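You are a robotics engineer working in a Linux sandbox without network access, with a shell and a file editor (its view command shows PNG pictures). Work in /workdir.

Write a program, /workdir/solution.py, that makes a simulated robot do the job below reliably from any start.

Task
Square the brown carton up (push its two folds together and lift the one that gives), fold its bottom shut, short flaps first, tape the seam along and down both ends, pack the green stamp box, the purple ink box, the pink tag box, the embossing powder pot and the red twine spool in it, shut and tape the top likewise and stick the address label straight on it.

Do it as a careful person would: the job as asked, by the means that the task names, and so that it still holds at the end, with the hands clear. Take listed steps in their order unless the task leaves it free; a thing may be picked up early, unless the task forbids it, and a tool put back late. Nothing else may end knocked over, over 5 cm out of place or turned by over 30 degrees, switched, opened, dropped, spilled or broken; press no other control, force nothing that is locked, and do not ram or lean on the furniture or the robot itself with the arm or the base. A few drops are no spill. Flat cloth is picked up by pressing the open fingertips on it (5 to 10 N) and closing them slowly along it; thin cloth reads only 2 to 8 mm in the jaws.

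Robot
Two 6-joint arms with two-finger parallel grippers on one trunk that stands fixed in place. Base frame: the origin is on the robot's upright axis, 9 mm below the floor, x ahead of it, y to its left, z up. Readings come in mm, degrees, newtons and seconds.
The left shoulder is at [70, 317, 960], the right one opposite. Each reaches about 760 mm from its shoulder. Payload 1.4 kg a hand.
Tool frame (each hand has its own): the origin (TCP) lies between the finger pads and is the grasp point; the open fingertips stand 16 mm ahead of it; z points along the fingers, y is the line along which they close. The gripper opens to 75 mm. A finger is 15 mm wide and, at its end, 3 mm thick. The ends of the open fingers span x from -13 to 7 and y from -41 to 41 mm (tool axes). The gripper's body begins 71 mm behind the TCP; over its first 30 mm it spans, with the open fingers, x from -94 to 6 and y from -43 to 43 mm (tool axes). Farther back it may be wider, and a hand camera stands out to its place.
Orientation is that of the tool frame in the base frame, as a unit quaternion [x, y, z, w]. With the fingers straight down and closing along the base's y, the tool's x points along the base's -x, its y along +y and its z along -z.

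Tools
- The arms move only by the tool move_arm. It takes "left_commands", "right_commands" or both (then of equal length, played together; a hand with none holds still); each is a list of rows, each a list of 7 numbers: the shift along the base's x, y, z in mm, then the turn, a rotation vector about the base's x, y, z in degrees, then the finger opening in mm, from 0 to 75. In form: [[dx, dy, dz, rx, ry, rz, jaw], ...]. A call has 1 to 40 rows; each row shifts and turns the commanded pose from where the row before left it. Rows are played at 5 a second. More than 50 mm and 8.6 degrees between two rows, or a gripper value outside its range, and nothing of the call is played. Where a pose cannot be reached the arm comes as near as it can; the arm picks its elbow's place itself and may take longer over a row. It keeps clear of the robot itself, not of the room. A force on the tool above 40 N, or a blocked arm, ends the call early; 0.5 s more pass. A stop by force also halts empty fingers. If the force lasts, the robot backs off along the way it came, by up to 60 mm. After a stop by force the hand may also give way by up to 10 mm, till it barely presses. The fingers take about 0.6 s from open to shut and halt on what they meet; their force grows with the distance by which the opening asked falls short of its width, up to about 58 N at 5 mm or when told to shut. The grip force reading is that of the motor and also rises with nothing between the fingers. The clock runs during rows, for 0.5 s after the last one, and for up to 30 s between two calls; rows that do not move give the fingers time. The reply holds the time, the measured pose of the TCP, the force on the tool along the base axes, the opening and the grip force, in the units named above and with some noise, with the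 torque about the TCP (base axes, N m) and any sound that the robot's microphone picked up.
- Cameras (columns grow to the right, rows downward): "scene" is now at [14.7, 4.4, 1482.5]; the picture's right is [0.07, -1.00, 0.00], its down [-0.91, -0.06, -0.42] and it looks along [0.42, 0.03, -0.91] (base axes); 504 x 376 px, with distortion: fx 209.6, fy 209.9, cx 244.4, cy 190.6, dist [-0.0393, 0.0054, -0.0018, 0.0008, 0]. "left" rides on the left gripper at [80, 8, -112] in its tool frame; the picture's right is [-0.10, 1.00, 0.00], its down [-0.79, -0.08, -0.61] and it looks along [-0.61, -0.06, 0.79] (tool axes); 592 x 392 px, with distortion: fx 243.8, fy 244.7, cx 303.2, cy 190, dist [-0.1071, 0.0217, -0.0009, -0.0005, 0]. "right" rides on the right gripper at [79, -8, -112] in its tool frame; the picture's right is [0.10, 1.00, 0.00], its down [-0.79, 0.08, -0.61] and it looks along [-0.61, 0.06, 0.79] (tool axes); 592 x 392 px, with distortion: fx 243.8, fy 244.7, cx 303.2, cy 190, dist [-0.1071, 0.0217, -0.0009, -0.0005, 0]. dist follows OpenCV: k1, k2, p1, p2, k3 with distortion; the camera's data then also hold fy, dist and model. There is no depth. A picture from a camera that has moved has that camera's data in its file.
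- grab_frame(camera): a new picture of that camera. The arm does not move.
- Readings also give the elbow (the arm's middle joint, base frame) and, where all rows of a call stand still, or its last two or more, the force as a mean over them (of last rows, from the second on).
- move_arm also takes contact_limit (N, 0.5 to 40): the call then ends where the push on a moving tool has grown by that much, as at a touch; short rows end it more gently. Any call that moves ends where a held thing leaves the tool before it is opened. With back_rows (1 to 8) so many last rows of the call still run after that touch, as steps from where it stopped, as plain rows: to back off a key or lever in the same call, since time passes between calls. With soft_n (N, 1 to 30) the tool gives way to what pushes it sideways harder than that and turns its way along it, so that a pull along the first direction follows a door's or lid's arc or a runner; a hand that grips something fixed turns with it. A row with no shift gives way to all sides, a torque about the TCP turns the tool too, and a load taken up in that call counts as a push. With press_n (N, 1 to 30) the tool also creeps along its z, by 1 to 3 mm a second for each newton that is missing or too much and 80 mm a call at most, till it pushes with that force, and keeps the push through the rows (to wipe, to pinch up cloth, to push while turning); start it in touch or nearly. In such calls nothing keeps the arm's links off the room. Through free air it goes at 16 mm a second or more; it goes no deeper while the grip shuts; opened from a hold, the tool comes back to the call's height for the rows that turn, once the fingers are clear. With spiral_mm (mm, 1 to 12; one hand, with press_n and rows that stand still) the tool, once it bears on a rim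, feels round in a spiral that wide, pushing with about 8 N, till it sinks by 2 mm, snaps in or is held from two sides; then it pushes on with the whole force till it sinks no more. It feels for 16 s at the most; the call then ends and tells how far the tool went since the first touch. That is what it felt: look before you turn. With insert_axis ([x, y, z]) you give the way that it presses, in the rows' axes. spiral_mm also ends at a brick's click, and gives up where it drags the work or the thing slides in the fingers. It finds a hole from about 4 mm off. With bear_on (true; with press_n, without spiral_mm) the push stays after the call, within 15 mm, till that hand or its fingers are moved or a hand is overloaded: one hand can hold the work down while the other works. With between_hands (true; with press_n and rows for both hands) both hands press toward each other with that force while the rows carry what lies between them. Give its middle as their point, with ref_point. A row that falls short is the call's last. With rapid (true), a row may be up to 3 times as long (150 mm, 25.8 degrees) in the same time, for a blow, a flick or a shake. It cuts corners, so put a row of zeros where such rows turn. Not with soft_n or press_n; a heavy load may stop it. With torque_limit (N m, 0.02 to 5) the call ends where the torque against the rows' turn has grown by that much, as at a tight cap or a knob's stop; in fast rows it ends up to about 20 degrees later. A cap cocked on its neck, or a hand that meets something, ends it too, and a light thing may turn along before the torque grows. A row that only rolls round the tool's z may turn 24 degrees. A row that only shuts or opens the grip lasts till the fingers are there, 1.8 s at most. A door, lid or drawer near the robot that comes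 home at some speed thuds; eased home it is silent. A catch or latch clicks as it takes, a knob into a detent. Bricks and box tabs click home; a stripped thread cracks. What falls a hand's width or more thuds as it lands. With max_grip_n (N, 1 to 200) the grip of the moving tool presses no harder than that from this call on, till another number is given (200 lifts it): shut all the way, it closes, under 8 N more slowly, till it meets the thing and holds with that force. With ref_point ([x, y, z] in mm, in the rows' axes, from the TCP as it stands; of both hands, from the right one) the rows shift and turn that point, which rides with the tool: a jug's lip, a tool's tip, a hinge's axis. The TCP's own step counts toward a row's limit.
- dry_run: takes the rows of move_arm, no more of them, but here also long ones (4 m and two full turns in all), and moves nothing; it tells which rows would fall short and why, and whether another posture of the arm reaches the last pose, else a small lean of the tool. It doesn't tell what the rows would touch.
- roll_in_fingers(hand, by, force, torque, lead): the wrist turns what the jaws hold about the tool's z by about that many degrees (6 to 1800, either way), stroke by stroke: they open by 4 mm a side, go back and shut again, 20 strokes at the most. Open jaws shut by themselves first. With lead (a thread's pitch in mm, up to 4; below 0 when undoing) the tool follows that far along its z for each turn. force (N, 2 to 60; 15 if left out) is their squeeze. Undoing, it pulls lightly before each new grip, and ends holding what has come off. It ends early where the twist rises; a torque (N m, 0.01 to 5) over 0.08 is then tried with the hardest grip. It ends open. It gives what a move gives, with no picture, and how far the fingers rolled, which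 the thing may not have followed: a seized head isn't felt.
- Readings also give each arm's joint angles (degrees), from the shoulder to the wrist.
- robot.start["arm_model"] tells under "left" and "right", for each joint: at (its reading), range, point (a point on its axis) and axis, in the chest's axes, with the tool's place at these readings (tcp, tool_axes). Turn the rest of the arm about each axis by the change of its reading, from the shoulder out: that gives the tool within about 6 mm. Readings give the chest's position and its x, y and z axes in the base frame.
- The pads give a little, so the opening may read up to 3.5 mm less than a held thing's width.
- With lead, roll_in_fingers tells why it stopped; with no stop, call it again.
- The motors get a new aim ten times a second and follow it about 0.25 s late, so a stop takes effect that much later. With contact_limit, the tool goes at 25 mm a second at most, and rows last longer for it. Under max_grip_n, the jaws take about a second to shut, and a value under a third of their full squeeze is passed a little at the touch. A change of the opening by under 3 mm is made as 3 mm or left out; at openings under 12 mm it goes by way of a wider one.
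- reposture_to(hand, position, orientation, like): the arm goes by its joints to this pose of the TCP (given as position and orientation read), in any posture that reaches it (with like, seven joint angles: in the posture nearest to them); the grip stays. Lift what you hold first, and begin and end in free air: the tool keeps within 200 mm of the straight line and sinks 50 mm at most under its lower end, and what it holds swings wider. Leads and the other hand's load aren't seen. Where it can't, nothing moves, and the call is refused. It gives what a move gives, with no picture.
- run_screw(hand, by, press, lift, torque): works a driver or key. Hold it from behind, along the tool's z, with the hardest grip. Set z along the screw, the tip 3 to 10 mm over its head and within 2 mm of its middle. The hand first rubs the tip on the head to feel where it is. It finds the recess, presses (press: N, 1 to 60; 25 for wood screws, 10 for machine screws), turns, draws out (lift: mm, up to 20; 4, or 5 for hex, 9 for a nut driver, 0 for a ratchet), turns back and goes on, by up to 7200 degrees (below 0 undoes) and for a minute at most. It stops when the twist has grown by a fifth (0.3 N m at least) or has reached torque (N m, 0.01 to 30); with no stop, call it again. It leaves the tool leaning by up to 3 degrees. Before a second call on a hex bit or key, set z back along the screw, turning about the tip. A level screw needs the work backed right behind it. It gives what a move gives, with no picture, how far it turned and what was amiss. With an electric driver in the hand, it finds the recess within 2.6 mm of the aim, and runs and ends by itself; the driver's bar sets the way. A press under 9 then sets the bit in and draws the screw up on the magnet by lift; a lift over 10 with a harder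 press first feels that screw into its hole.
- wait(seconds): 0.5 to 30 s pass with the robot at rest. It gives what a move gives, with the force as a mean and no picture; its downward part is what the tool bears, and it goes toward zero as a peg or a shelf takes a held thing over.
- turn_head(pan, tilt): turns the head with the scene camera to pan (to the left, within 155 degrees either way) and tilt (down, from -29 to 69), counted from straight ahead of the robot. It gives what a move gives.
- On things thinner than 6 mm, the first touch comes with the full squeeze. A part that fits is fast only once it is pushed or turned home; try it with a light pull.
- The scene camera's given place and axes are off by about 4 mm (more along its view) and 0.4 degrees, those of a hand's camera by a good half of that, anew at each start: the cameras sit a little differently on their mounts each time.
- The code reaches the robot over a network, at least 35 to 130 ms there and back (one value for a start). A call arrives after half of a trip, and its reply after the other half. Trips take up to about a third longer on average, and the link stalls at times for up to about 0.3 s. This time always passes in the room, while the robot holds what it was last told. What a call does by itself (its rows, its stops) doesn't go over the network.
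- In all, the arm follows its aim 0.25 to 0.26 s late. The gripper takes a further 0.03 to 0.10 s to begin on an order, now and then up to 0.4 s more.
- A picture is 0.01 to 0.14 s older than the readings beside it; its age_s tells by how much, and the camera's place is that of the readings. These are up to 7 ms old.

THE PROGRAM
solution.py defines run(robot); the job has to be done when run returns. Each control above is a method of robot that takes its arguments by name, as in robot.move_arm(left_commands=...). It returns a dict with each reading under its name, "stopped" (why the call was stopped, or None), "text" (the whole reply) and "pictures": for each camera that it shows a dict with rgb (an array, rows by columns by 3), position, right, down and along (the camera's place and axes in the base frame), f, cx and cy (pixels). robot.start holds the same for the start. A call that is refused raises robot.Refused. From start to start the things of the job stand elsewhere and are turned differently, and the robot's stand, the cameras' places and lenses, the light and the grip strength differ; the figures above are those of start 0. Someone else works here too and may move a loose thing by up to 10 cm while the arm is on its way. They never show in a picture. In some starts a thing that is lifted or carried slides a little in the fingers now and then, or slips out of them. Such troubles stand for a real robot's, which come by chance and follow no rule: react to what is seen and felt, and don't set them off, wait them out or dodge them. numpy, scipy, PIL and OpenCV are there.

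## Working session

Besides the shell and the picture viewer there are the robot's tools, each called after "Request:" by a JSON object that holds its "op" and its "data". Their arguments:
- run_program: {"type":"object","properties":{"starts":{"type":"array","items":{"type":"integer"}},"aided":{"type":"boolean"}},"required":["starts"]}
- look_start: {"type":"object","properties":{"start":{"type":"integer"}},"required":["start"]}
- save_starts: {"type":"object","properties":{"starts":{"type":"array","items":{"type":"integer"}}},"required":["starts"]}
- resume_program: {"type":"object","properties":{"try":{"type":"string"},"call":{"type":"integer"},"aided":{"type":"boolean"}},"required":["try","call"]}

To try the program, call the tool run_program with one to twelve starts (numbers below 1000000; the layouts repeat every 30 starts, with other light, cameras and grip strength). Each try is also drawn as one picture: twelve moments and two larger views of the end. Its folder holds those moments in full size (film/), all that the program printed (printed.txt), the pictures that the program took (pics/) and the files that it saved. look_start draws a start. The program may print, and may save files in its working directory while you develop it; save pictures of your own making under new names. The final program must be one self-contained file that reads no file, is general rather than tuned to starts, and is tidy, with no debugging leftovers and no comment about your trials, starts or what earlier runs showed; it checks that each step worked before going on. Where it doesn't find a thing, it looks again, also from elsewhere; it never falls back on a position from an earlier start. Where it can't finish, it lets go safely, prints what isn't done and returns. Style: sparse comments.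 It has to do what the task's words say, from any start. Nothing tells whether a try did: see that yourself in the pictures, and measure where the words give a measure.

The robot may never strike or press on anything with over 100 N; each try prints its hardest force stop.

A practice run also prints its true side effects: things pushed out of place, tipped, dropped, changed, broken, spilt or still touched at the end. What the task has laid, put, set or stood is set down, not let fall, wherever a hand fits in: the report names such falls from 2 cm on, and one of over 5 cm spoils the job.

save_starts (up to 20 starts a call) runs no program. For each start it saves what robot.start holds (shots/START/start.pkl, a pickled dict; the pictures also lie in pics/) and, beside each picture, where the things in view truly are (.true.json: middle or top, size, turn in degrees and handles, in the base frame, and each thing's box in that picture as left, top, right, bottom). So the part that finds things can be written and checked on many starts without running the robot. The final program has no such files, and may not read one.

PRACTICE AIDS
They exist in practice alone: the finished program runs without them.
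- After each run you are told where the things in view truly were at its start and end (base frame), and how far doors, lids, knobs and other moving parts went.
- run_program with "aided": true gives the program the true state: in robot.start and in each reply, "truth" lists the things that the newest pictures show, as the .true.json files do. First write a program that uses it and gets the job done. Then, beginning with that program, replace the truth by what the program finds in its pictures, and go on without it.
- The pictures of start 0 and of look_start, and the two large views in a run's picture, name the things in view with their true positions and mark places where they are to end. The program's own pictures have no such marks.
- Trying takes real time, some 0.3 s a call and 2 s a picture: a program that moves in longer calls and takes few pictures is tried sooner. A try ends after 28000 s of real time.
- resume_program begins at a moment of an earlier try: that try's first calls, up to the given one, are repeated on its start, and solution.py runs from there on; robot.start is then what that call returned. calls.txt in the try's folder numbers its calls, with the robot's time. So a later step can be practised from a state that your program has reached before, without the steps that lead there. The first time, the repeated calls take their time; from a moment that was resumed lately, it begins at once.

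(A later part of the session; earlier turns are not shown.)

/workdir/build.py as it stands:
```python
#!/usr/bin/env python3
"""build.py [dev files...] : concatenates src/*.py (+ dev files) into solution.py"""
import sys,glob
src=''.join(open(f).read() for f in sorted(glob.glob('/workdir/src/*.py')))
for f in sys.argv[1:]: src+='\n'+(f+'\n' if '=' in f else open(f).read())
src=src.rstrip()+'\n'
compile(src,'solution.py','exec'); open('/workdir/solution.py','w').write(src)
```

```bash
cd /workdir && cat src/i_tape.py src/j_pack.py src/k_label.py src/z_job.py
```

```text
# ---------------------------------------------------------------- taping

ROLLER, ROLLER_RADIUS = vec(234.5, -32.5, 0), 12
GUN_GRASP = pose((30, 0, -4), rot(Y, -35) @ DOWN)
END = HALF_LENGTH + BOARD / 2
TAIL = 62


def gun_at(along, up, pitch):
    return tip_at((along, 0, up), rot(Y, pitch) @ rot(X, 90), ROLLER)


def holder_at(arm, across, up):
    return tip_at((-74, across, up), level(arm, -90, 28))


def brace_at(arm, out):
    return tip_at((END + 1 + out, 0, -25), level(arm, -125, 14))


def taped(view, points):
    share = np.mean(lookup(view.colours["amber"], view.project(points))[view.sees(points)] > 0.5)
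    log("  taped", share, view.sees(points).mean(), 100 * lookup(view.colours["amber"], view.project(points))[1::3])
    return not share < 0.7


class Taping(Handling):
    def along(self):
        """The frame on the carton's top whose x runs along the seam, away from the right arm."""
        F = self.carton.frame
        F[2, 3] = self.carton.rim
        return F if abs(wrap(heading(F) - self.right.bearing(F[:3, 3]))) < 90 else turned(F, 180)

    def take_gun(self):
        right, gun = self.right, self.gun
        for _ in range(3):
            self.approach(gun, lambda: {right: shifted(gun.frame @ GUN_GRASP, 95 * Z)}, "scene", right, jaw=70)
            T = gun.frame @ GUN_GRASP
            self.go(right, shifted(T, 45 * Z), speed=20)
            self.settle(right, times=1)
            if self.go(right, T, speed=10) and 16 < self.grip(right, 0, max_grip_n=200) < 25:
                right.hold(gun, GUN_GRASP, ROLLER, (vec(105, 10, 0), 4))
                self.go(right, T, shifted(T, 110 * Z), speed=16)
                return
            self.grip(right, 70)
            self.go(right, shifted(T, 95 * Z), speed=16)
        raise Failed("the tape gun cannot be gripped")

    def put_gun(self):
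        right = self.right
        self.reach({right: shifted(self.gun_home @ right.grasp, 90 * Z)})
        self.gauge(right)
        T = self.gun_home @ right.grasp
        self.go(right, shifted(T, 18 * Z), speed=18)
        self.go(right, shifted(T, -3 * Z), speed=5)
        self.gun.values = vec(*self.gun_home[:3, 3], heading(self.gun_home))
        right.release()
        self.go(right, T)
        self.grip(right, 60)
        self.go(right, shifted(T, 110 * Z), speed=22)

    def roller(self, F, along, up, pitch, force=NO_FORCE):
        return F @ gun_at(along, up, pitch) @ self.right.grasp, F[:3, :3] @ force

    def tape_top(self, start):
        """Rolls tape from this point of the seam to its near end; the left hand keeps loose flaps down meanwhile."""
        def hover():
            F = self.along()
            return {right: self.roller(F, start, 120 if loose else 70, 42)[0],
                    left: F @ (holder_at(left, -42, 90) if loose else shifted(brace_at(left, 40), 30 * Z))}

        (left, right), loose = self.arms, self.carton.flaps[1::2].min() < 75
        self.approach(self.carton, hover, "scene", left)
        self.gauge(right)
        F = self.along()
        if loose:
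            self.go(left, F @ holder_at(left, -42, 60), (F @ holder_at(left, -42, 25), -3 * Z),
                    (F @ holder_at(left, -30, 3), -8 * Z), speed=9)
            log("  holder", apply(inv(F), left.tip))
        self.go(right, self.roller(F, start, 36, 42), speed=18)
        self.settle(right, times=1)
        self.go(right, self.roller(F, start, ROLLER_RADIUS, 42, -4 * Z),
                *[self.roller(F, u, ROLLER_RADIUS, 42, -11 * Z) for u in (start, start - 30)], speed=5)
        log("  tack", apply(inv(F), right.tip), self.heard)
        if loose:
            self.go(left, F @ holder_at(left, -30, 8), F @ holder_at(left, 0, 20), F @ holder_at(left, 130, 40), speed=25)
        self.go(right, *[self.roller(F, u, ROLLER_RADIUS, 38, -8 * Z) for u in (start - 45, 8 - END)], speed=8)
        log("  end", apply(inv(F), right.tip))
        self.go(right, *[self.roller(F, 8 - END, up, 38) for up in (ROLLER_RADIUS, 24)], self.roller(F, -END - 28, 18, 35), speed=10)
        self.carton.flaps[:] = 89

    def tape_end(self):
        """Rolls the tape down the near wall, which the left hand backs, and tilts the blade onto it."""
        def press(stages):
            self.move({right: [self.roller(F, wall, up, pitch, push * X) for up, pitch, push in stages],
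                       left: [(F @ brace_at(left, 0), -push * (F[:3, 0] + 0.35 * Z)) for _, _, push in stages]}, 4, 3)
            log("  wall", stages[-1], apply(inv(F), right.tip), apply(inv(F), left.tip), self.heard)

        (left, right), F, wall = self.arms, self.along(), -END - ROLLER_RADIUS
        self.reach({left: F @ brace_at(left, 30), right: self.roller(F, wall - 16, 10, 33)[0]})
        self.move({left: [F @ brace_at(left, 4)], right: [self.roller(F, wall - 9, -25, 30)]}, 10)
        self.settle(right, times=1)
        self.heard = ""
        press([(-25, 30, 0), (-25, 30, 2), (-25, 30, 7), (-8, 30, 7), (-TAIL, 30, 7)])
        press([(-TAIL, 32, 5), (-TAIL, 56, 5), (-TAIL, 56, 0)])
        self.move({left: [F @ brace_at(left, 30), F @ shifted(brace_at(left, 40), vec(0, 90, 70))],
                   right: [self.roller(F, wall - 25, 5 - TAIL, 50), self.roller(F, wall - 15, 50, 45)]}, 18)

    def tape(self):
        """Two strips overlap on the seam; each ends down one wall, so the carton is turned round between them."""
        (left, right), carton = self.arms, self.carton
        poses = [(right, gun_at(*at) @ GUN_GRASP) for at in ((92, 120, 42), (92, 12, 42), (-136, -TAIL, 30), (-125, -TAIL, 56))]
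        poses += [(left, T) for T in (holder_at(left, -42, 3), brace_at(left, 30))]
        place = self.best_place(poses, right.bearing(self.station[:3, 3]) - 9)
        for first in True, False:
            yaw = carton.values[3]
            self.face(yaw + wrap(heading(place) - yaw, 180) - 180 * (not first), place[:3, 3], (14, 5))
            self.gun_home = None
            self.insist(self.tape_strip, first)
            self.insist(self.return_gun)

    def tape_strip(self, first):
        right = self.right
        if not right.thing:
            self.take_gun()
            self.gun_home = self.gun.frame if self.gun_home is None else self.gun_home
        self.tape_top(END - 16 if first else -50)
        self.tape_end()
        self.reach({right: shifted(self.gun_home @ right.grasp, 90 * Z)})
        self.find(self.carton, "scene", self.left, loose=(1, 3))
        F, (view,) = self.along(), self.look("scene")
        top, wall = grid(range(-95, 80 if first else 96, 10), (-12, 0, 12), [2]), grid([-END], range(-45, -10, 5), (-12, 0, 12))
        if not (taped(view, apply(F, top)) & taped(view, apply(F, wall[:, (0, 2, 1)])) and self.carton.flaps[1::2].min() > 75):
            log("the tape does not stick")

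    def return_gun(self):
        if not self.right.thing:
            self.take_gun()
        self.put_gun()

    def turn_over(self):
        carton = self.carton
        self.face_robot()
        self.roll((-55, 112), HALF_WIDTH + BOARD / 2, HALF_HEIGHT + FLAP)
        carton.lying, carton.bottom_shut, carton.flaps[:] = True, True, 0
        self.find(carton, "scene")
        self.roll((-36, 84), HALF_HEIGHT + 4, HALF_WIDTH + BOARD / 2)
        carton.lying = False
        self.find(carton)


# ---------------------------------------------------------------- packing

FLOOR = 7


def grasps_of(thing):
    """Poses of the tool in the thing's frame, each with the width gripped and a price for being awkward."""
    length, width, height = np.ptp(thing.corners, axis=0)
    ways = [(0, width, 0)] + [(90, length, 40)] * bool(width + 5 < length < 68)
    return [(tip_at(max(height - 20, 5) * Z, rot(Z, turn) @ rot(Y, tilt) @ DOWN), span, price + ((tilt - 8) / 8) ** 2)
            for turn, span, price in ways for tilt in range(-45, 26, 5)]


def splayer(arm, angle, up=0):
    s, c = sincos(angle)
    return tip_at((-20, arm.side * (100 + 55 * s), 55 * c + up), slanted(0, 80 - 5 * arm.side))


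def slots(across, places, leans):
    """Where a thing may be let go in the carton, tilted with the hand so that the wrist clears the far flap."""
    return [pose((across, side * along, FLOOR), rot(Y, -lean) @ rot(Z, turn))
            for along in places for side in (1, -1) for lean in leans for turn in (90, -90)]


class Packing(Taping):
    def splay(self):
        """Bends the short flaps outward, to make room for the hand."""
        def stroke(arm):
            F = self.rim_frame()
            pushes = [(F @ splayer(arm, a), np.clip(1 + a / 20, 0, 5) * F[:3, :3] @ rot(X, -arm.side * a) @ Y * arm.side)
                      for a in range(-15, 91, 7)]
            return pushes + [F @ splayer(arm, a) for a in range(80, 0, -14)] + [F @ splayer(arm, 10, 70)]

        for _ in range(3):
            self.approach(self.carton, lambda: {arm: self.rim_frame() @ splayer(arm, -15, 55) for arm in self.arms}, "scene")
            self.both(stroke, speed=15)
            self.carton.flaps[::2] = -45
            self.park(self.right)
            self.find(self.carton, "scene", self.right, loose=(0, 2))
            if self.carton.flaps[::2].max() < -32:
                return
        raise Failed("the short flaps do not stay open")

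    def plan_transfer(self, thing, targets):
        """The cheapest way to take the thing to one of these poses: price, pick, grasp, width and target."""
        def price(poses, jaw, solids):
            q, margin = left.kin.solve(poses)
            return lack(left.room(q, solids, jaw=jaw), 7) + 3 * lack(margin, 7)

        left = self.left
        solids = self.obstacles(thing, self.tray, self.carton) + self.carton.solids[:4] + self.carton.solids[5::2]
        alike = np.array([turned(thing.frame, yaw) for yaw in range(0, 360, thing.period or 15)])
        targets = np.array([shifted(T, (T[2, 3] - apply(T, thing.corners)[:, 2].min()) * Z) for T in targets])
        crowding = lack(clearance(carried(targets, np.pad(thing.corners, ((0, 0), (0, 1)))), solids), 7)
        plans = []
        for grasp, width, awkward in grasps_of(thing):
            picks = price(alike @ grasp, min(width + 22, 75), solids)
            places = price(targets @ grasp, width, solids) + crowding
            plans.append((awkward + picks.min() + places.min(), alike[picks.argmin()], grasp, width, targets[places.argmin()]))
        return min(plans, key=lambda plan: plan[0])

    def pick(self, thing, targets):
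        left = self.left

        def hover():
            self.plan = _, pick, grasp, width, _ = self.plan_transfer(thing, targets())
            left.jaw, self.turn = min(width + 22, 75), heading(pick) - heading(thing.frame)
            return {left: shifted(pick @ grasp, 85 * Z)}

        self.approach(thing, hover, "scene", left, jaw=None)
        price, _, grasp, width, target = self.plan
        log("  plan", thing.name, price, to_rotvec(grasp[:3, :3] @ DOWN.T), apply(inv(self.across()), target[:3, 3]))
        T = turned(thing.frame, self.turn) @ grasp
        self.go(left, shifted(T, 38 * Z), speed=18)
        self.settle(left)
        if not (self.go(left, T, speed=8) and -5 < self.grip(left, 0, max_grip_n=10) - width < 3):
            self.grip(left, min(width + 22, 75))
            self.go(left, shifted(T, 85 * Z), speed=12)
            raise Failed(f"the {thing.name} cannot be gripped")
        log("  gripped", left.width, apply(inv(T), left.pose[:3, 3]))
        left.hold(thing, grasp)
        self.go(left, shifted(T, 90 * Z), speed=16)
        return target

    def set_down(self, target):
        left, thing, width = self.left, self.left.thing, self.left.width
        T = target @ left.grasp
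        above = shifted(T, 50 * Z + 35 * target[:3, 2] * (1, 1, 0))
        start = left.goal
        self.go(left, above, speed=16)
        self.settle(left, times=1)
        self.go(left, shifted(T, 8 * Z), (T, -1.2 * Z), speed=7)
        log("  set", left.pose[:3, 3] - T[:3, 3], left.width)
        if left.pose[2, 3] > T[2, 3] + 12:
            self.go(left, above, start, speed=12)
            raise Failed(f"the {thing.name} cannot be set down")
        left.release()
        self.grip(left, min(width + 12, 75))
        self.go(left, T, above, start, speed=14)
        thing.values = vec(*target[:2, 3], apply(target, thing.corners)[:, 2].min(), heading(target))

    def fetch(self, thing):
        """Sets a thing that lies far off on a free spot of the table, to take a better hold of it."""
        left = self.left
        spots = np.array([frame(*left.kin.base[:2], self.table, az) @ pose(r * X) for r in range(280, 460, 30) for az in range(-30, 70, 6)])
        room = np.minimum(self.table_room(carried(spots, np.zeros((1, 4)))), self.depth(spots[:, :3, 3]))
        room = np.minimum(room, norm(spots[:, :2, 3] - self.carton.values[:2]) - 190)
        targets = [turned(spot, yaw) for spot in spots[room >= min(45, room.max())] for yaw in (-90, -45, 0, 45, 90, 180)]
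        target = self.pick(thing, lambda: targets)
        self.reach({left: shifted(target @ left.grasp, 90 * Z)})
        self.set_down(target)

    def stow(self, thing, choices):
        def targets():
            return [self.across() @ slot for slot in choices]

        def hover():
            T = self.slot @ left.grasp
            return {left: self.across() @ shifted(T, vec(-0.4 * T[0, 3], 0, 205))}

        left = self.left
        if not left.thing:
            if self.plan_transfer(thing, targets())[0] > 150 and thing not in self.fetched:
                self.fetched.append(thing)
                self.fetch(thing)
            self.slot = inv(self.across()) @ self.pick(thing, targets)
        self.approach(self.carton, hover, "scene", self.right)
        self.set_down(self.across() @ self.slot)
        thing.fit(self.look(left), 20, 20)

    def pack(self):
        def crowding(F):
            tips = carried(F, grid((-76, 0, 76), [160], [50], [0]))
            return lack(np.min([norm(tips[..., :2] - thing.values[:2]).min(-1) for thing in self.boxes + self.drums], 0), 125) / 8

        (left, right), (green, purple, pink) = self.arms, self.boxes
        poses = [(arm, splayer(arm, angle, up)) for arm in self.arms for angle, up in ((-15, 55), (90, 0))]
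        poses += [(left, slot @ tip_at(20 * Z, rot(Y, 10) @ DOWN)) for slot in slots(0, [64], [10])[::3]]
        place = self.best_place(poses, left.bearing(self.station[:3, 3]), crowding)
        yaw = self.carton.values[3]
        self.face(yaw + wrap(heading(place) + 90 - yaw, 180), place[:3, 3], (14, 6))
        self.splay()
        far, middle, ends = slots(49, (40, 48, 56), (20, 24)), slots(-3, (0, 8), (7, 10, 13)), slots(-3, (64, 72), (7, 10, 13))
        self.fetched = []
        for thing, choices in zip((purple, pink, *self.drums, green), (far, far, ends, ends, middle)):
            self.insist(self.stow, thing, choices)
        self.things = [thing for thing in self.things if thing not in self.boxes + self.drums]


# ---------------------------------------------------------------- the label

LABEL_END, PINCH = -57, 17
LAYING = (-20, 66), (-24, 58), (-32, 44), (-39, 28), (-43, 14), (-44, 8)


class Labelling(Packing):
    def take_label(self):
        def at(along, up, dip=44):
            return feeder.frame @ tip_at((LABEL_END + along, 0, up), level(right, 0, dip))

        right, feeder = self.right, self.feeder
        label = self.label = Thing("address label", label_shape, feeder.values, 8)
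        self.approach(feeder, lambda: {right: at(-15, 80, 48)}, "scene", right, jaw=30)
        self.go(right, at(-15, 0, 48), speed=15)
        self.settle(right)
        self.go(right, at(PINCH, 0), speed=6)
        log("  pinch", self.grip(right, 0, max_grip_n=200))
        right.hold(label, tip_at((LABEL_END + PINCH, 0, 0), level(right, 0, -11)), vec(LABEL_END + PINCH, 0, 0))
        self.go(right, at(PINCH + 3, 20), at(PINCH + 14, 45), at(PINCH + 32, 80), at(PINCH + 32, 125), speed=7)

    def stick_label(self):
        def spot():
            return self.along() @ pose((0, -34, 2))

        def at(along, up):
            return F @ tip_at((along, 0, up), level(right, 0, 30))

        def dab(x, y, up, force=0):
            return spot() @ tip_at((x, y, up), slanted(-90, 60)), -force * Z

        self.take_label()
        (left, right), label = self.arms, self.label
        F = spot()
        self.approach(self.carton, lambda: {right: spot() @ inv(F) @ at(-20, 105), left: dab(30, 150, 50)[0]}, "scene", left)
        self.gauge(right, droop=8)
        lies = at(*LAYING[-1]) @ inv(right.grasp)
        edge = azimuth(lies[:3, 1]) - 90
        F = F @ inv(frame(0, apply(inv(F), lies[:3, 3])[1], 0, edge - heading(F)))
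        self.go(right, at(-20, 85), speed=10)
        self.settle(right)
        self.go(right, *[at(*stage) for stage in LAYING], speed=4)
        self.go(left, dab(25, 0, 30), speed=25)
        self.go(left, dab(25, 0, 2), dab(25, 0, 0, 5), speed=8)
        right.release()
        self.grip(right, 12)
        self.go(right, at(-85, 10), speed=5)
        self.go(right, at(-130, 60), speed=20)
        self.go(left, dab(25, 0, 1), dab(25, 0, 12), *[dab(x, y, *stage) for x, y in grid((40, 0, -40), (-22, 22))
                                                       for stage in ((12,), (1,), (0, 5), (0, 5), (1,), (12,))], speed=14)
        self.go(left, dab(30, 150, 90))
        label.values = vec(*spot()[:3, 3], heading(spot()))
        self.park()
        self.find(self.carton, "scene")
        self.find(label, "scene")


class Job(Labelling):
    def steps(self):
        return [("look at the bench", self.survey),
                ("square the carton up", self.square),
                ("stand it bottom up", self.stand_up),
                ("fold its bottom shut", self.fold_flaps),
                ("tape its bottom", self.tape),
                ("turn it over", self.turn_over),
                ("pack the goods", self.pack),
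                ("fold its top shut", self.fold_flaps),
                ("tape its top", self.tape),
                ("stick the label on", self.stick_label)]
```

```bash
cd /workdir && cat src/h_square.py; cat dev.sh; cat dev/hooks.py 2>/dev/null | head -120; ls dev
```

```text
# ---------------------------------------------------------------- handling the carton

FOLD = 180
FLAT_AREA = np.vstack([grid((-126, 126), range(-180, 181, 30), [0], [0]), grid(range(-100, 101, 25), (-180, 180), [0], [0]),
                       grid([0], (-54, 54), [0], [126])])
FLAT_FOLDS = grid([0], (-FOLD, FOLD), [0], [0])


def lack(room, wanted):
    return np.maximum(wanted - room, 0) ** 2


def leaning(arm, y, z, lean=25):
    """A fingertip at a fold, pointing down and inward; the right fingers are a little apart."""
    return tip_at((0, y, z), rot(X, -arm.side * lean) @ DOWN, TIP + 6 * Y * (arm.side < 0))


def slanted(az, pitch):
    """Fingers pointing along az and down by pitch, the camera above them."""
    return rot(Z, az) @ rot(Y, pitch - 90) @ DOWN


def level(arm, az, dip):
    """Fingers pointing along az and down by dip, one above the other, the camera on the arm's inner side."""
    return rot(Z, az) @ axes(rot(Y, dip) @ X, -arm.side * Y)


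def against(arm, F, half, up=0, force=0):
    """The fingertips on an upright wall, half a span to the arm's side of a frame."""
    inward = -arm.side * F[:3, 1]
    p = F[:3, 3] - half * inward + up * Z
    bearing = arm.bearing(p)
    swing = np.interp(-arm.side * wrap(azimuth(inward) - bearing), (-10, 55, 125), (12, 38, 74))
    return tip_at(p, level(arm, bearing - arm.side * swing, 13)), force * inward


def folder(arm, angle, off=0, force=0):
    """The fingertips on the outside of a short flap, about the carton's rim."""
    s, c = sincos(angle)
    normal, r = unit((0, arm.side * c, max(s, 0))), 58 if angle > 0 else FLAP
    p = vec(-6, arm.side * (104 - r * s), r * c + 55 - r) + (4 + off) * normal
    return tip_at(p, rot(X, -15 * arm.side) @ slanted(0, 74)), -force * normal


class Handling(Bench):
    def table_room(self, balls):
        """Millimetres between these balls and the other things, as seen from above."""
        posts = [Solid(s.pose, 0 * Z, 2 * s.half + 999 * Z, form=s.form) for s in self.obstacles(self.carton) if s not in self.fixed]
        return clearance(balls, posts + self.fixed)

    def choose_station(self):
        """The work place: near both arms, with room to turn the carton; its x halves the angle between the arms."""
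        spots = grid(range(380, 600, 5), range(-200, 360, 5), [self.table], [134])
        cost = lack(self.table_room(spots[:, None]), 25)
        cost += lack(self.depth(spots), 125) + lack(spots[:, 0], 440)
        x, y, _, _ = spots[(cost + norm(spots[:, :2] - (455, 15)) ** 2 / 100).argmin()]
        self.station = frame(x, y, self.table, np.mean([arm.bearing((x, y)) for arm in self.arms]))

    def best_place(self, poses, yaw, price=lambda F: 0):
        """The frame near the station in which the arms best reach these poses, given about the carton's rim."""
        steps = grid(range(-60, 100, 12), range(-96, 100, 12), [0], range(-20, 21, 4))
        F = frame(*(steps + (*self.station[:2, 3], self.carton.rim, yaw)).T)
        cost = price(F) + norm(steps / (20, 20, 1, 5)) ** 2 + lack(self.depth(F[:, :3, 3]), 115) + lack(F[:, 0, 3], 425)
        cost += lack(self.table_room(carried(F, grid([0], [0], [-100], [134]))), 15)
        for arm, T in poses:
            q, margin = arm.kin.solve(F @ T)
            cost += lack(margin, 12) + lack(arm.room(q, self.obstacles(self.carton), jaw=0), 20) / 4
        log("  place", cost.min(), steps[cost.argmin()])
        return F[cost.argmin()]

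    def across(self):
        """The carton's frame with y along its length and x away from the robot."""
        F = turned(self.carton.frame, 90)
        return F if F[:3, 0] @ self.station[:3, 0] > 0 else turned(F, 180)

    def slide_at(self, F):
        """How far the left fold is to travel while the carton opens."""
        return np.clip(75 - dot(self.station[:3, 3] - F[..., :3, 3], F[..., :3, 1]), 0, 130)

    def lay_out(self):
        """Drags the flat carton to where both hands have room at its folds."""
        def frames(places):
            return frame(places[..., 0], places[..., 1], self.table, places[..., 2])

        def room(places):
            F = frames(places)
            return np.minimum(self.table_room(carried(F, FLAT_AREA)), self.depth(F[..., :3, 3]) - 55)

        solids, (x, y, _) = self.obstacles(self.carton), self.station[:3, 3]
        for _ in range(8):
            here = vec(*self.carton.values[:2], wrap(self.carton.values[3] + 90))
            places = np.vstack([here, grid(x + np.arange(-90, 70, 15), y + np.arange(-140, 210, 7), range(-28, 37, 4))])
            F, wanted = frames(places), np.where(np.arange(len(places)), 12, 4)
            tube = F[:, :3, 3] + (75 - self.slide_at(F))[:, None] * F[:, :3, 1]
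            cost = (norm(tube - self.station[:3, 3]) / 20) ** 2 + ((places[:, 2] - heading(self.station)) / 7) ** 2
            cost += lack(room(places), wanted) + lack(self.depth(carried(F, FLAT_FOLDS)).min(-1) - 40, wanted)
            for arm in self.arms:
                q, margin = arm.kin.solve(F @ leaning(arm, arm.side * (FOLD + 9), 5))
                cost += 2 * lack(arm.room(q, solids, jaw=6 - 6 * arm.side), wanted) + lack(2 * margin, wanted + 4)
                cost += lack((tube + 110 * arm.side * F[:, :3, 1])[:, 0] - 365, wanted)
            if cost[0] < cost.min() + 10:
                return
            path = detour(here, places[cost.argmin()], room, vec(30, 30, 8), 16)[0]
            self.drag(frames(path[:1 + math.ceil(20 / (1 + abs(path[-1, 2] - here[2]) // 55))]))
        raise Failed("the flat carton does not slide into place")

    def drag(self, path):
        def press(arm, F, up=0):
            p = apply(F, arm.side * spot + (11 + up) * Z)
            return tip_at(p, slanted(arm.bearing(p), 78))

        def stroke(arm):
            poses = [press(arm, F) for F in path]
            pulls = [2.5 * unit(apply(B, TIP) - apply(A, TIP) + 1e-3) for A, B in zip(poses, poses[1:])]
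            return [(T, pull - 6 * Z) for T, pull in zip(poses[:1] + poses + poses[-1:], [0] + pulls + [pulls[-1], 0])]

        flat = self.carton
        spot = rot(Z, heading(self.station) - heading(path[len(path) // 2])) @ (92 * Y)
        self.approach(flat, lambda: {arm: press(arm, turned(flat.frame, 90), 60) for arm in self.arms})
        if norm(flat.values[:2] - path[0][:2, 3]) < 12:
            self.both(lambda arm: [press(arm, path[0])], speed=15)
            self.both(stroke, speed=10)
            self.both(lambda arm: [press(arm, path[-1]), press(arm, path[-1], 90)], speed=20)
            flat.values = vec(*path[-1][:3, 3], heading(path[-1]) - 90)
            self.find(flat)

    def fold_at(self, arm):
        """Where this arm's fingertip meets its fold, along the carton and above the table."""
        s, c = sincos(self.carton.skew)
        return arm.side * (105 + 77 * s), 1.5 if arm is self.left else 1.2 + 150 * c

    def crack(self, jaw):
        """Holds the right fold up and squeezes ever harder; gives the angle to which the carton opens."""
        def at(arm, out, up, squeeze=0, down=0):
            y, z = self.fold_at(arm)
            F = self.across()
            return F @ leaning(arm, y + arm.side * out, z + up + error.get(arm, 0)), -squeeze * arm.side * F[:3, 1] - down * Z

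        (left, right), error, heights = self.arms, {}, []
        self.approach(self.carton, lambda: {arm: at(arm, 12, 55)[0] for arm in self.arms})
        right.jaw, angle = jaw, 90 - self.carton.skew
        weight = {left: 2.5, right: 2.5 * (angle < 3)}
        self.both(lambda arm: [at(arm, 8, 10)] * 2, speed=15)
        self.settle(left, right, times=1)
        self.both(lambda arm: [at(arm, 8, 0, 0, weight[arm])] * 2, speed=5)
        error = {arm: arm.tip[2] - apply(arm.goal, TIP)[2] for arm in self.arms if weight[arm]}
        self.both(lambda arm: [at(arm, 0, 0, squeeze, weight[arm]) for squeeze in (1, 3, 5, 7)], speed=4)
        span = norm(np.subtract(*map(self.fold_at, self.arms)))
        for squeeze in range(7, 29, 3):
            log("  crack", squeeze, right.tip[2] - self.table, norm(left.tip - right.tip) - span)
            if norm(left.tip - right.tip) < span - (14 if heights else 1) and right.tip[2] < self.table + 65:
                break
            if angle > 25 or heights and heights[-1] > heights[0] + 9:
                return math.degrees(math.asin(min((right.tip[2] - self.table) / 150, 0.98)))
            self.move({left: [at(left, 0, 0, squeeze, 2.5 - squeeze / 16)], right: [at(right, 0, 22, squeeze, squeeze / 16 - 0.5)]}, 5)
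            heights.append(right.tip[2])
        self.both(lambda arm: [(arm.goal, arm.force / 4), at(arm, 2, 2), at(arm, 8, 2), at(arm, 8, 40)], speed=8)
        return 0

    def bend(self, F, start, slide):
        """Swings the right wall up and on past square, so that the creases set; gives the place of the left fold."""
        def hands(angle):
            s, c = sincos(angle)
            shift = slide * np.clip((angle - start) / (91 - start), 0, 1) ** 1.5
            push = vec(0, *(np.interp(angle, (15, 50, 75, 90, 100, 140), force)
                            for force in ((8, 7.3, 6, 4, 1.7, -0.8), (-0.8, -2.5, -4, -6, -10.5, -5.3))))
            brace = vec(0, -push[1] - min(shift / 2, 2.5), -2.5)
            return {left: (F @ leaning(left, y - shift, 2, np.interp(angle, (60, 88), (25, 32))), F[:3, :3] @ brace),
                    right: (F @ leaning(right, y - shift - 212 - 150 * c, 3 + 150 * s, np.interp(angle, (25, 50, 90, 140), (25, 35, 35, 25))),
                            F[:3, :3] @ push)}

        def play(angles, *arms):
            done = self.move({arm: [hands(angle)[arm] for angle in angles] for arm in arms})
            log("  bend", angles[-1], apply(inv(F), left.tip), apply(inv(F), right.tip))
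            return done

        left, right = self.arms
        y = apply(inv(F), left.tip)[1]
        risen = play(np.linspace(start + 2, 90, 2 + round((90 - start) / 3)), left, right) and right.tip[2] > self.table + 140
        y, slide = apply(inv(F), left.tip)[1], 0
        self.go(left, *[F @ leaning(left, y + out, up, 32) for out, up in ((0, 5), (15, 40), (85, 150), (130, 220))], speed=25)
        if risen:
            play((*range(92, 149, 4), 148), right)
        self.go(right, right.pose, shifted(right.pose, 50 * Z), speed=4)
        self.go(right, shifted(right.goal, 70 * (Z - F[:3, 1])), speed=15)
        return F @ pose((y - 3) * Y)

    def identify(self, fold, flat):
        """Finds out how far the carton has opened."""
        views = self.look()
        guesses = [Carton((*apply(fold, (-HALF_LENGTH - HALF_WIDTH * sincos(skew)[0]) * Y), heading(fold) - 90, skew))
                   for skew in (3, 25, 50, 70)] + [flat]
        best = next((guess for guess in guesses if guess.fit(views, 60, 25) and guess.score > 0.6), None)
        self.things[0] = self.carton = best or max(guesses, key=lambda guess: guess.score)
        if self.carton is not flat and self.carton.skew > 86:
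            flat.values = self.carton.values[:4]
            self.things[0] = self.carton = flat
        if not best:
            self.find(self.carton)

    def square(self):
        self.choose_station()
        flat = self.carton
        flat.skew = 88
        for jaw in 13, 10, 15, 12, 8, 17, 13, 11:
            if self.carton is flat:
                self.lay_out()
            angle = self.crack(jaw)
            if angle:
                self.identify(self.bend(self.across(), angle, self.slide_at(self.across()) * (angle < 40)), flat)
            else:
                self.find(self.carton)
            if self.carton.skew < 8:
                return
        raise Failed("the carton does not open")

    def clamp(self, half, path_of, force=5):
        """Presses a fingertip on each of two opposite walls and carries the point between them through some frames."""
        half += BOARD
        self.approach(self.carton, lambda: {arm: against(arm, path_of()[0], half + 32, 25)[0] for arm in self.arms}, "scene")
        path = path_of()
        self.both(lambda arm: [against(arm, path[0], half + 14)], speed=18)
        self.both(lambda arm: [against(arm, path[0], half, 0, f) for f in (0, 1.5, 3, force)], speed=5)
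        self.both(lambda arm: [against(arm, F, half, 0, force) for F in path], speed=11, turn=3.2)
        log("  clamp", *[apply(inv(path[-1]), arm.tip) for arm in self.arms])
        self.both(lambda arm: [against(arm, path[-1], half, 0, f) for f in (force, 3, 1.5, 0)]
                  + [against(arm, path[-1], half + 20), against(arm, path[-1], half + 32, 25)], speed=12)

    def roll(self, grip, edge, beyond):
        """Tips the carton over its far edge; its middle ends that far beyond the edge, as near the station as may be."""
        def path():
            for ahead in range(0, 120, 15):
                self.planned = self.station @ pose(ahead * X)
                A, B = self.across() @ pose(edge * X), self.planned @ pose(-beyond * X)
                frames = [blend(A, B, min(a / pulled, 1), 0 * X) @ pose(rot(Y, a) @ lever) for a in range(0, 91, 5)]
                hands = {arm: np.array([against(arm, F, HALF_LENGTH)[0] for F in frames[3:]]) for arm in self.arms}
                if min(arm.room(arm.kin.solve(poses)[0], ROBOT_BODY, jaw=0).min() for arm, poses in hands.items()) > 12:
                    break
            return frames

        lever = vec(grip[0] - edge, 0, grip[1])
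        pulled = azimuth((lever[2], -lever[0])) - 12
        self.clamp(HALF_LENGTH, path)
        self.carton.values[:5] = *self.planned[:3, 3], heading(self.station) + 90, 0

    def stand_up(self):
        self.roll((-36, 88), 125, 78)
        self.carton.lying = False
        self.find(self.carton)

    def face(self, seam, place=None, slack=(10, 3.5)):
        """Turns and slides the standing carton till its seam has this heading and its middle this place."""
        def path():
            now = carton.values[3]
            left = seam - now
            start = wrap(now - heading(self.station) + np.clip(left, -90, 90) / 2, 90) - np.clip(left, -90, 90) / 2
            start = start if abs(start) <= 50 else wrap(start, 90)
            self.planned = np.clip(start + left, -50, 50) - start
            A = frame(*carton.values[:2], carton.rim - 24, heading(self.station) + start)
            B = frame(*place[:2], carton.rim - 24, heading(A) + self.planned)
            return [A] + [shifted(blend(A, B, s), 3 * Z) for s in np.linspace(0, 1, 9)] + [B]

        carton, place = self.carton, self.station[:3, 3] if place is None else place
        for _ in range(7):
            if norm(carton.values[:2] - place[:2]) < slack[0] and abs(seam - carton.values[3]) < slack[1]:
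                return
            on_ends = abs(wrap(heading(path()[0]) - carton.values[3], 180)) > 45
            self.clamp(HALF_LENGTH if on_ends else HALF_WIDTH, path)
            carton.values[:4] = *place[:2], self.table, carton.values[3] + self.planned
            self.find(carton, "scene")
        raise Failed("the carton does not turn into place")

    def rim_frame(self):
        F = self.across()
        F[2, 3] = self.carton.rim
        return F

    def flap_toward(self, way):
        return round((azimuth(way) - self.carton.values[3]) / 90) % 4

    def fold_short_flaps(self):
        def at(*stage):
            F, (T, force) = self.rim_frame(), folder(*stage)
            return F @ T, F[:3, :3] @ force

        def now(arm):
            return self.carton.flaps[self.flap_toward(arm.side * self.station[:3, 1])]

        def stroke(arm):
            there = [at(arm, a, 0, np.interp(a, (now(arm), now(arm) + 45, 132), (0, 4, 7.5))) for a in np.linspace(now(arm), 132, 18)]
            return there + there[-1:] + [at(arm, a, 0, (a - 70) / 12) for a in (115, 100, 85, 70)]

        for _ in range(3):
            self.approach(self.carton, lambda: {arm: at(arm, now(arm), 35)[0] for arm in self.arms}, "scene")
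            self.both(lambda arm: [at(arm, now(arm), 8)] + stroke(arm), speed=14)
            self.both(lambda arm: [shifted(arm.goal, 80 * Z + 60 * arm.side * self.station[:3, 1])], speed=25)
            self.carton.flaps[::2] = 67
            self.find(self.carton, loose=range(4))
            if self.carton.flaps[::2].min() > 57:
                return
        raise Failed("the short flaps do not stay folded")

    def face_robot(self):
        yaw = self.carton.values[3]
        self.face(yaw + wrap(heading(self.station) + 90 - yaw, 180), slack=(25, 8))

    def fold_long_flap(self, far):
        """Presses the flap's corner down with the right hand's flank; True if it went down."""
        def at(angle, up=0, force=0):
            s, c = sincos(angle)
            r = np.interp(angle, (50, 90), (76, 70))
            p = (76 - r * s, -105, r * c + 9 + up) if far else (r * s - 88, -105, r * c + 11 + up)
            return F @ tip_at(p, level(right, 70, 12), right.point), -force * Z

        right, F = self.right, self.rim_frame()
        i = self.flap_toward(F[:3, 0] * (1 if far else -1))
        now, right.point = self.carton.flaps[i], TIP - (22 if far else 30) * Z
        self.reach({right: at(now, 30)[0]}, 0)
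        self.go(right, at(now, 8), at(now), at(now, 0, 7),
                *[at(a, 0, np.interp(a, (0, 15, 40, 70), (7, 10, 10, 6))) for a in np.linspace(now, 90, 18)], speed=10)
        down = right.tip[2] < self.carton.rim + 35
        log("  long", apply(inv(F), right.tip))
        self.go(right, *[at(a, 4) for a in np.linspace(90, 30, 8)], at(20, 35), speed=15)
        right.point, self.carton.flaps[i] = TIP, 42 if down else now
        return down

    def fold_flaps(self):
        def holder(z):
            F, (s, _) = self.rim_frame(), sincos(carton.flaps)
            gap = FLAP / 2 * (s[2] - s[0]) * carton.frame[:3, 0]
            return shifted(F @ tip_at((-28, 0, z), slanted(0, 72)), gap)

        carton, left = self.carton, self.left
        self.fold_short_flaps()
        for _ in range(4):
            self.face_robot()
            far = self.flap_toward(self.station[:3, 0])
            if carton.flaps[far] < 32:
                self.approach(carton, lambda: {left: holder(110), self.right: self.rim_frame() @ tip_at((60, -170, 125), level(self.right, 70, 12))})
                self.go(left, holder(45), speed=20, jaw=75)
                self.settle(left)
                self.go(left, (holder(-8), -3 * Z), speed=10)
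                log("  holder", apply(inv(self.rim_frame()), left.tip))
                done = self.fold_long_flap(True)
                self.go(left, holder(110), shifted(holder(130), 150 * self.station[:3, 1]), speed=18)
            if carton.flaps[far] >= 32:
                self.find(carton, loose=range(4))
                self.fold_long_flap(False)
            self.find(carton, loose=range(4))
            if carton.flaps[1::2].min() >= 32:
                return
        raise Failed("the long flaps do not stay folded")


#!/bin/bash
# dev.sh UNTIL [run step] : builds a development solution.py; with run+step it embeds that state and prints the call to resume from
cd /workdir; R='""'
if [ -n "$2" ]; then R=$(python3 -c "
import base64,zlib;print(repr(base64.b64encode(zlib.compress(open('runs/$2/state$3.pkl','rb').read())).decode()))")
OMP_NUM_THREADS=1 python3 -c "
exec(open('dev/lib.py').read()); print('resume at call',load('runs/$2/state$3.pkl')[1])"; fi
echo "RESUME=$R" > /tmp/res.py; ./build.py /tmp/res.py "UNTIL=$1" dev/hooks.py $EXTRA
# ---- dev hooks (never in the final program)
import pickle, base64, zlib, io, time, traceback
np.set_printoptions(precision=1, suppress=True, linewidth=220)
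_D = dict(n=0, t=0, k=0, truth={})
def log(*a):
    s = " ".join(" ".join(str(x).split()) if isinstance(x, np.ndarray) else '%.2f' % x if isinstance(x, float) else str(x) for x in a).replace('[ ', '[').replace('. ', ' ').replace('.]', ']')
    with open("log.txt", "a") as f: f.write('%d t%.0f %s\n' % (_D['n'], _D['t'], s))
class _Spy:
    def __init__(s, r): s.r = r; s.start = r.start; s.Refused = r.Refused
    def __getattr__(s, name):
        def f(**kw):
            r = getattr(s.r, name)(**kw); _D['n'] += 1; _D['t'] = r.get('time_s', _D['t'])
            for t in r.get('truth') or []: _D['truth'][t['name']] = dict(t, n=_D['n'])
            odd = {k: r[k] for k in r if k not in ('text', 'time_s', 'chest position', 'chest axes', 'head pan, tilt', 'truth', 'pictures', 'taken', 'stops so far') and r[k] is not None and not k.endswith(('_position', '_orientation', '_ft_force', '_wrist_torque', '_width', '_grasp_force', '_joint angles', '_elbow', "tool's z of", 'mean force'))}
            if odd: log('  !!', odd)
            return r
        return f
def _strip(v):
    w = object.__new__(View); w.__dict__ = {k: x for k, x in v.__dict__.items() if k not in ('bot', 'arm', 'colours', 'clear')}; return w
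class _P(pickle.Pickler):
    def persistent_id(s, o):
        if isinstance(o, _Spy): return '_robot'
        if (isinstance(o, type) or type(o) is type(log)) and globals().get(o.__name__) is o and o.__module__ == log.__module__: return o.__name__
class _U(pickle.Unpickler):
    def persistent_load(s, name): return globals().get(name)
def dump(o, fn):
    with open(fn, 'wb') as f: _P(f).dump(o)
def _overlay(v, solids, size=400):
    c = np.vstack([s.corners for s in solids]); p = (c.min(0) + c.max(0)) / 2; r = max(norm(c - p).max(), 60)
    u = v.project(p); s = size / 2.2 / (r * v.K[0, 0] / norm(p - v.eye)); M = np.array([[s, 0, size / 2 - s * u[0]], [0, s, size / 2 - s * u[1]]])
    im = cv2.warpAffine(np.ascontiguousarray(v.rgb[..., ::-1]), M, (size, size), flags=cv2.INTER_CUBIC); o = Outline(v, solids, 4)
    for u, i, s in zip(v.project(o.points) @ M[:, :2].T + M[:, 2], o.inner, o.support() if len(o.points) else []):
        cv2.circle(im, tuple((u * 16).astype(int)), 10, (255, 255, 0) if i else (0, 255, 0) if s > .3 else (0, 0, 255), -1, cv2.LINE_AA, 4)
    return im
def snap(views, solids): cv2.imwrite('g%03d.jpg' % _D['n'], np.hstack([_overlay(v, solids) for v in views[:3]])); dump((solids, [_strip(v) for v in views]), 'g%03d.pkl' % _D['n'])
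def _true(name):
    T = {k: t for k, t in _D['truth'].items() if t['n'] > _D['n'] - 3}
    if name == 'carton':
        t = T.get('brown carton inside')
        return (str(t['top']) + ' %d ' % t['yaw'] if t else '') + ' '.join('%s=%d' % (''.join(w[0] for w in n.split()[2:]).upper()[:2], t['now']) for n, t in sorted(T.items()) if 'now' in t and abs(t['now']) > 1.5 and 'back wall' not in n and 'right wall' not in n)
    return [(t.get('handles', [t['centre']])[0], t['yaw']) for k, t in T.items() if name in k] or ''
def _watch(cls):
    old = cls.fit
    def fit(self, views, *a, **kw):
        before = self.values.copy(); ok = old(self, views, *a, **kw)
        if type(self).fit is fit:
            log('  fit', self.name, 'ok' if ok else 'NO', float(self.score), self.values, 'd', (self.values - before)[:4], _true(self.name))
            fn = 'f%03d_%s' % (_D['n'], self.name.split()[0])
            cv2.imwrite(fn + '.jpg', np.hstack([_overlay(v, self.solids) for v in views[:3]]))
            dump((self, before, [_strip(v) for v in views[:3]], a, kw), fn + '.pkl')
        return ok
    cls.fit = fit
def run(robot):
    for cls in (Thing, Carton): _watch(cls)
    globals()['_robot'] = spy = _Spy(robot)
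    if RESUME:
        job, _D['n'], first = _U(io.BytesIO(zlib.decompress(base64.b64decode(RESUME)))).load()
    else: job, first = Job(spy), 0
    _cal = calibrate
    def cal(bot, views):
        r = _cal(bot, views); dump([_strip(v) for v in views], 'survey.pkl'); log('  cal', bot.left.offset, bot.right.offset); return r
    globals()['calibrate'] = cal
    try:
        for i, (words, step) in enumerate(job.steps() + [('end', lambda: None)]):
            if i < first: continue
            dump((job, _D['n'], i), 'state%d.pkl' % i)
            if i > UNTIL: break
            log('STEP', i, words); step()
        print('reached', i, _D['n'], _D['t'])
    except Exception as e:
        log('FAILED', traceback.format_exc(-3)); print('FAILED', i, _D['n'], repr(e))
cache
cal1.py
col.py
collect.py
ed.py
fake.py
fake_patch.py
fk.sh
fric.py
hooks.py
lg.sh
lib.py
plan.py
poses.py
survey20.py
t1.py
t10.py
t11.py
t12.py
t13.py
t14.py
t2.py
t3.py
t4.py
t5.py
t6.py
t7.py
t8.py
t9.py
x1.py
```

```bash
cd /workdir && cat dev/lg.sh dev/ed.py dev/fk.sh; cat src/b_kin.py | sed -n 1,125p; TO=7 dev/lg.sh 052 6 9 | cut -c1-200 | head -30
```

```text
#!/usr/bin/env python3
"""lg.sh RUN STEP [starts] : compact logs from that step on (env TO=n stop, W width, G=regex keep, V=regex drop)"""
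import sys,glob,re,os
R,S,*N=sys.argv[1:]; E=os.environ.get
for d in [d for n in N or ['*'] for d in sorted(glob.glob(f'/workdir/runs/{R}_*start{n}'))]:
    print('==',d.split('start')[-1]); on=False; out=[]
    for l in open(d+'/log.txt'):
        m=re.search(r'STEP (\d+)',l)
        if m: on=int(S)<=int(m[1])<int(E('TO',99))
        if not on or l[0] in ' \n' or 'Traceback' in l or not re.search(E('G','.'),l) or re.search(E('V','^$'),l): continue
        l=re.sub(r' t\d+ +',' ',l.rstrip()); l=re.sub(r' d \[[^]]*\]|fit carton |np.float64','',l).replace(' ]',']').replace(', ',',')
        l=re.sub(r'-?\d+\.\d(?!\d)|-?\d\d+\.\d\d',lambda m:str(round(float(m[0]))),l)
        if ' crack ' in l: print('%s:%s/%s'%tuple(l.split()[2:5]),end=' ')
        else: print(l[:int(E('W',150))])
class Ed:
    def __init__(s,p):
        import glob; s.p=glob.glob('/workdir/src/'+p+'*')[0] if '/' not in p else '/workdir/'+p; s.s=open(s.p).read()
    def rep(s,a,b):
        assert a in s.s,a
        s.s=s.s.replace(a,b); open(s.p,'w').write(s.s); return s
    def span(s,a,b,new):
        i=s.s.index(a); j=s.s.index(b,i+1) if b else len(s.s)
        s.s=s.s[:i]+new+s.s[j:]; open(s.p,'w').write(s.s); return s
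#!/bin/bash
cd /workdir; export OMP_NUM_THREADS=1; U=$1; shift; L=${@:-$(seq 0 29)}
echo $L | xargs -n 3 -P 2 python3 dev/fake.py $U 2>&1
# ---------------------------------------------------------------- arm geometry

HAND_BALLS = np.array([[-44, 0, -166, 33], [-44, 0, -128, 33], [10, 4, -122, 9], [32, 6, -122, 9], [54, 8, -122, 9],
                       [84, 0, -120, 22]] + [[x, y, -86, 25] for x in (-12, -42, -72) for y in (-20, 20)], float)
FINGER_BALLS = np.array([[0, -1, 11, 5], [-4, -3, -2, 10], [-2, 0, -24, 13], [-24, 0, -26, 13],
                         [-6, 11, -55, 18], [-38, 11, -55, 18], [-72, 11, -62, 18]], float)
ARM_RADII = np.array([36] * 5 + [44, 44] + [30] * 6 + [38, 32, 32], float)


class Kinematics:
    """A base yaw, three parallel pitch joints, then a wrist yaw and a roll whose axes meet."""

    USED = [0, 1, 3, 4, 5, 6]

    def __init__(self, start, hand):
        model = start["arm_model"][hand]
        T = pose(start["chest position"], np.array(start["chest axes"]).T)
        p, d = [], []
        for i, level in zip(self.USED, (0, 0, 90, 0, 90, 0)):
            point = np.array(model["point"][i])
            p.append(apply(T, point))
            d.append(T[:3, :3] @ model["axis"][i])
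            R = rot(model["axis"][i], level - model["at"][i])
            T = T @ pose(point - R @ point, R)
        self.signs = np.sign([d[0][2], 1, 1, 1, d[4][2], d[5][0]])
        self.low, self.high = np.sort([self.angles(end) for end in np.array(model["range"]).T], 0)
        self.base, self.stand = vec(p[0][0], p[0][1], p[1][2]), np.eye(3)
        self.shoulder, self.upper, self.fore = p[1][0] - p[0][0], p[2][2] - p[1][2], p[3] - p[2]
        self.wrist = p[4][0] - p[3][0]
        self.centre = axes(X, -Z).T @ (p[3] + self.wrist * X - apply(T, model["tcp"]))

    def angles(self, readings):
        return self.signs * (np.array(readings)[self.USED] - (0, 0, 0, 0, 90, 0))

    def chain(self, q):
        """Tool pose, a point on each joint's axis, the axes, and the forearm's root; for one posture or many."""
        q = np.asarray(q, float)[..., None]
        s, c = sincos(q[..., 0, :])
        ahead, left, up = self.stand.T
        out, side = c * ahead + s * left, c * left - s * ahead

        def pitched(deg):
            s, c = sincos(deg)
            return s * out + c * up, s * up - c * out

        shoulder = self.base + self.shoulder * out
        elbow = shoulder + self.upper * pitched(q[..., 1, :])[0]
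        along, top = pitched(q[..., 1:3, :].sum(-2))
        root = elbow + self.fore[2] * top
        knuckle = root + self.fore[0] * along
        along, top = pitched(q[..., 1:4, :].sum(-2))
        wrist = knuckle + self.wrist * along
        s, c = sincos(q[..., 4, :])
        z, across = c * along + s * side, c * side - s * along
        s, c = sincos(q[..., 5, :])
        T = np.zeros(z.shape[:-1] + (4, 4))
        T[..., :3, :3] = np.stack([s * across - c * top, c * across + s * top, z], -1)
        T[..., :3, 3] = wrist - T[..., :3, :3] @ self.centre
        T[..., 3, 3] = 1
        points = np.stack([self.base + 0 * z, shoulder, elbow, knuckle, wrist, wrist], -2)
        return T, points, np.stack([0 * z + up, side, side, side, top, z], -2), root

    def fk(self, q):
        return self.chain(q)[0]

    def torque(self, q, point, force):
        """Newton metres at the joints that make a point of the tool push with this force."""
        T, points, dirs, _ = self.chain(q)
        return dot(np.cross(apply(T, point) - points, force), dirs) / 1000

    def weight(self, q):
        """Newton metres at the joints that carry the arm itself."""
        T, points, dirs, _ = self.chain(q)
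        masses = ((points[2], 15, 2), (points[3], 9, 3), (points[4], 7, 4), (apply(T, (-36, 0, -88)), 8, 6))
        return sum(dot(np.cross(p - points, w * Z), dirs) * (np.arange(6) < n) for p, w, n in masses) / 1000

    def solve(self, T):
        """Joint angles for one pose or many, and the degrees left to the nearest limit."""
        T = inv(pose(self.base, self.stand)) @ T
        x, z = T[..., :3, 0], T[..., :3, 2]
        W = T[..., :3, 3] + T[..., :3, :3] @ self.centre
        yaw = np.arctan2(W[..., 1], W[..., 0])
        out = np.stack([np.cos(yaw), np.sin(yaw), 0 * yaw], -1)
        pitch = np.arctan2(-z[..., 2], dot(z, out))
        aside = np.arcsin(np.clip(dot(z, np.cross(Z, out)), -1, 1))
        under = -np.sin(pitch)[..., None] * out - np.cos(pitch)[..., None] * Z
        roll = np.arctan2(dot(np.cross(under, x), z), dot(under, x))
        r = dot(W, out) - self.shoulder - self.wrist * np.cos(pitch)
        h = W[..., 2] + self.wrist * np.sin(pitch)
        a, b, span = self.upper, norm(self.fore), np.hypot(r, h)
        bend = np.arccos(np.clip((span ** 2 - a * a - b * b) / (2 * a * b), -1, 1))
        shoulder = np.arctan2(r, h) - np.arctan2(b * np.sin(bend), a + b * np.cos(bend))
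        elbow = bend + math.atan2(self.fore[2], self.fore[0])
        q = np.degrees(np.stack([yaw, shoulder, elbow, pitch - shoulder - elbow + np.pi / 2, aside, roll], -1))
        return q, np.minimum(np.minimum(q - self.low, self.high - q).min(-1), (a + b - span) / 1.5)

    def nearest(self, goal, point=TIP, margin=5):
        """The reachable pose most like the goal that has a point of the tool in the same place."""
        q, left = self.solve(goal)
        if left >= margin - 0.01:
            return goal
        low, high = self.low + margin, self.high - margin
        low[2] = 34
        place = apply(goal, point)

        def miss(q):
            T = self.fk(q)
            return np.r_[apply(T, point) - place, 4 * (T - goal)[:3, :3].ravel()]

        return self.fk(least_squares(miss, np.clip(q, low + 0.1, high - 0.1), bounds=(low, high), ftol=1e-5).x)

    def balls(self, q, jaw, held=None):
        """Balls (centre and radius) that cover the arm, the hand and what it holds."""
        T, p, dirs, root = self.chain(q)
        arm = [p[..., 1, :] + s * (p[..., 2, :] - p[..., 1, :]) for s in np.linspace(0, 1, 6)]
        arm += [root + s * (p[..., 3, :] - root) for s in np.linspace(0, 1, 8)]
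        arm += [p[..., 4, :] + d * dirs[..., 4, :] for d in (45, 74)]
        finger = FINGER_BALLS + (0, jaw / 2, 0, 0)
        hand = np.vstack([HAND_BALLS, finger, finger * (1, -1, 1, 1)] + ([] if held is None else [held]))
        arm = np.stack(arm, -2)
        return np.concatenate([np.concatenate([arm, 0 * arm[..., :1] + ARM_RADII[:, None]], -1), carried(T, hand)], -2)


== 9
271 STEP 6 pack the goods
271 place 21 [-24 -36 0 0]
273 ok 0.82 [436 6 740 91 0 2 0 0 1] BB=90 LB=89 LW=89 RB=89
276 clamp [1 112 0] [4 -108 1]
278 ok 0.81 [423 -33 740 53 0 2 0 -1 1] BB=90 LB=89 LW=89 RB=89
280 ok 0.81 [422 -32 740 52 0 2 0 0 0] BB=90 LB=89 LW=89 RB=89
284 ok 0.79 [403 -56 738 52 0 -44 1 -11 -1] [408,-54,748] 53 BB=90 FB=90 LB=89 LT=-12 LW=89 RB=89 RT=-42
286 ok 0.76 [402 -55 739 52 0 -43 1 -10 -1] [408,-54,748] 53 FB=90 LT=-12 LW=89 RB=89 RT=-42
290 ok 0.74 [362 -102 738 56 -0 -44 2 -10 -1] [368,-99,748] 56 BB=90 FB=90 RB=89 RT=-42
292 ok 0.79 [362 -101 740 56 0 -43 1 -10 -0] [368,-99,748] 56 BB=90 FB=90 LT=-12 LW=89 RB=89 RT=-42
296 ok 0.73 [325 -148 740 59 0 -43 1 -11 0] [331,-146,748] 59 BB=90 FB=90 RB=89 RT=-42
<run_path>.Failed: the short flaps do not stay open
```

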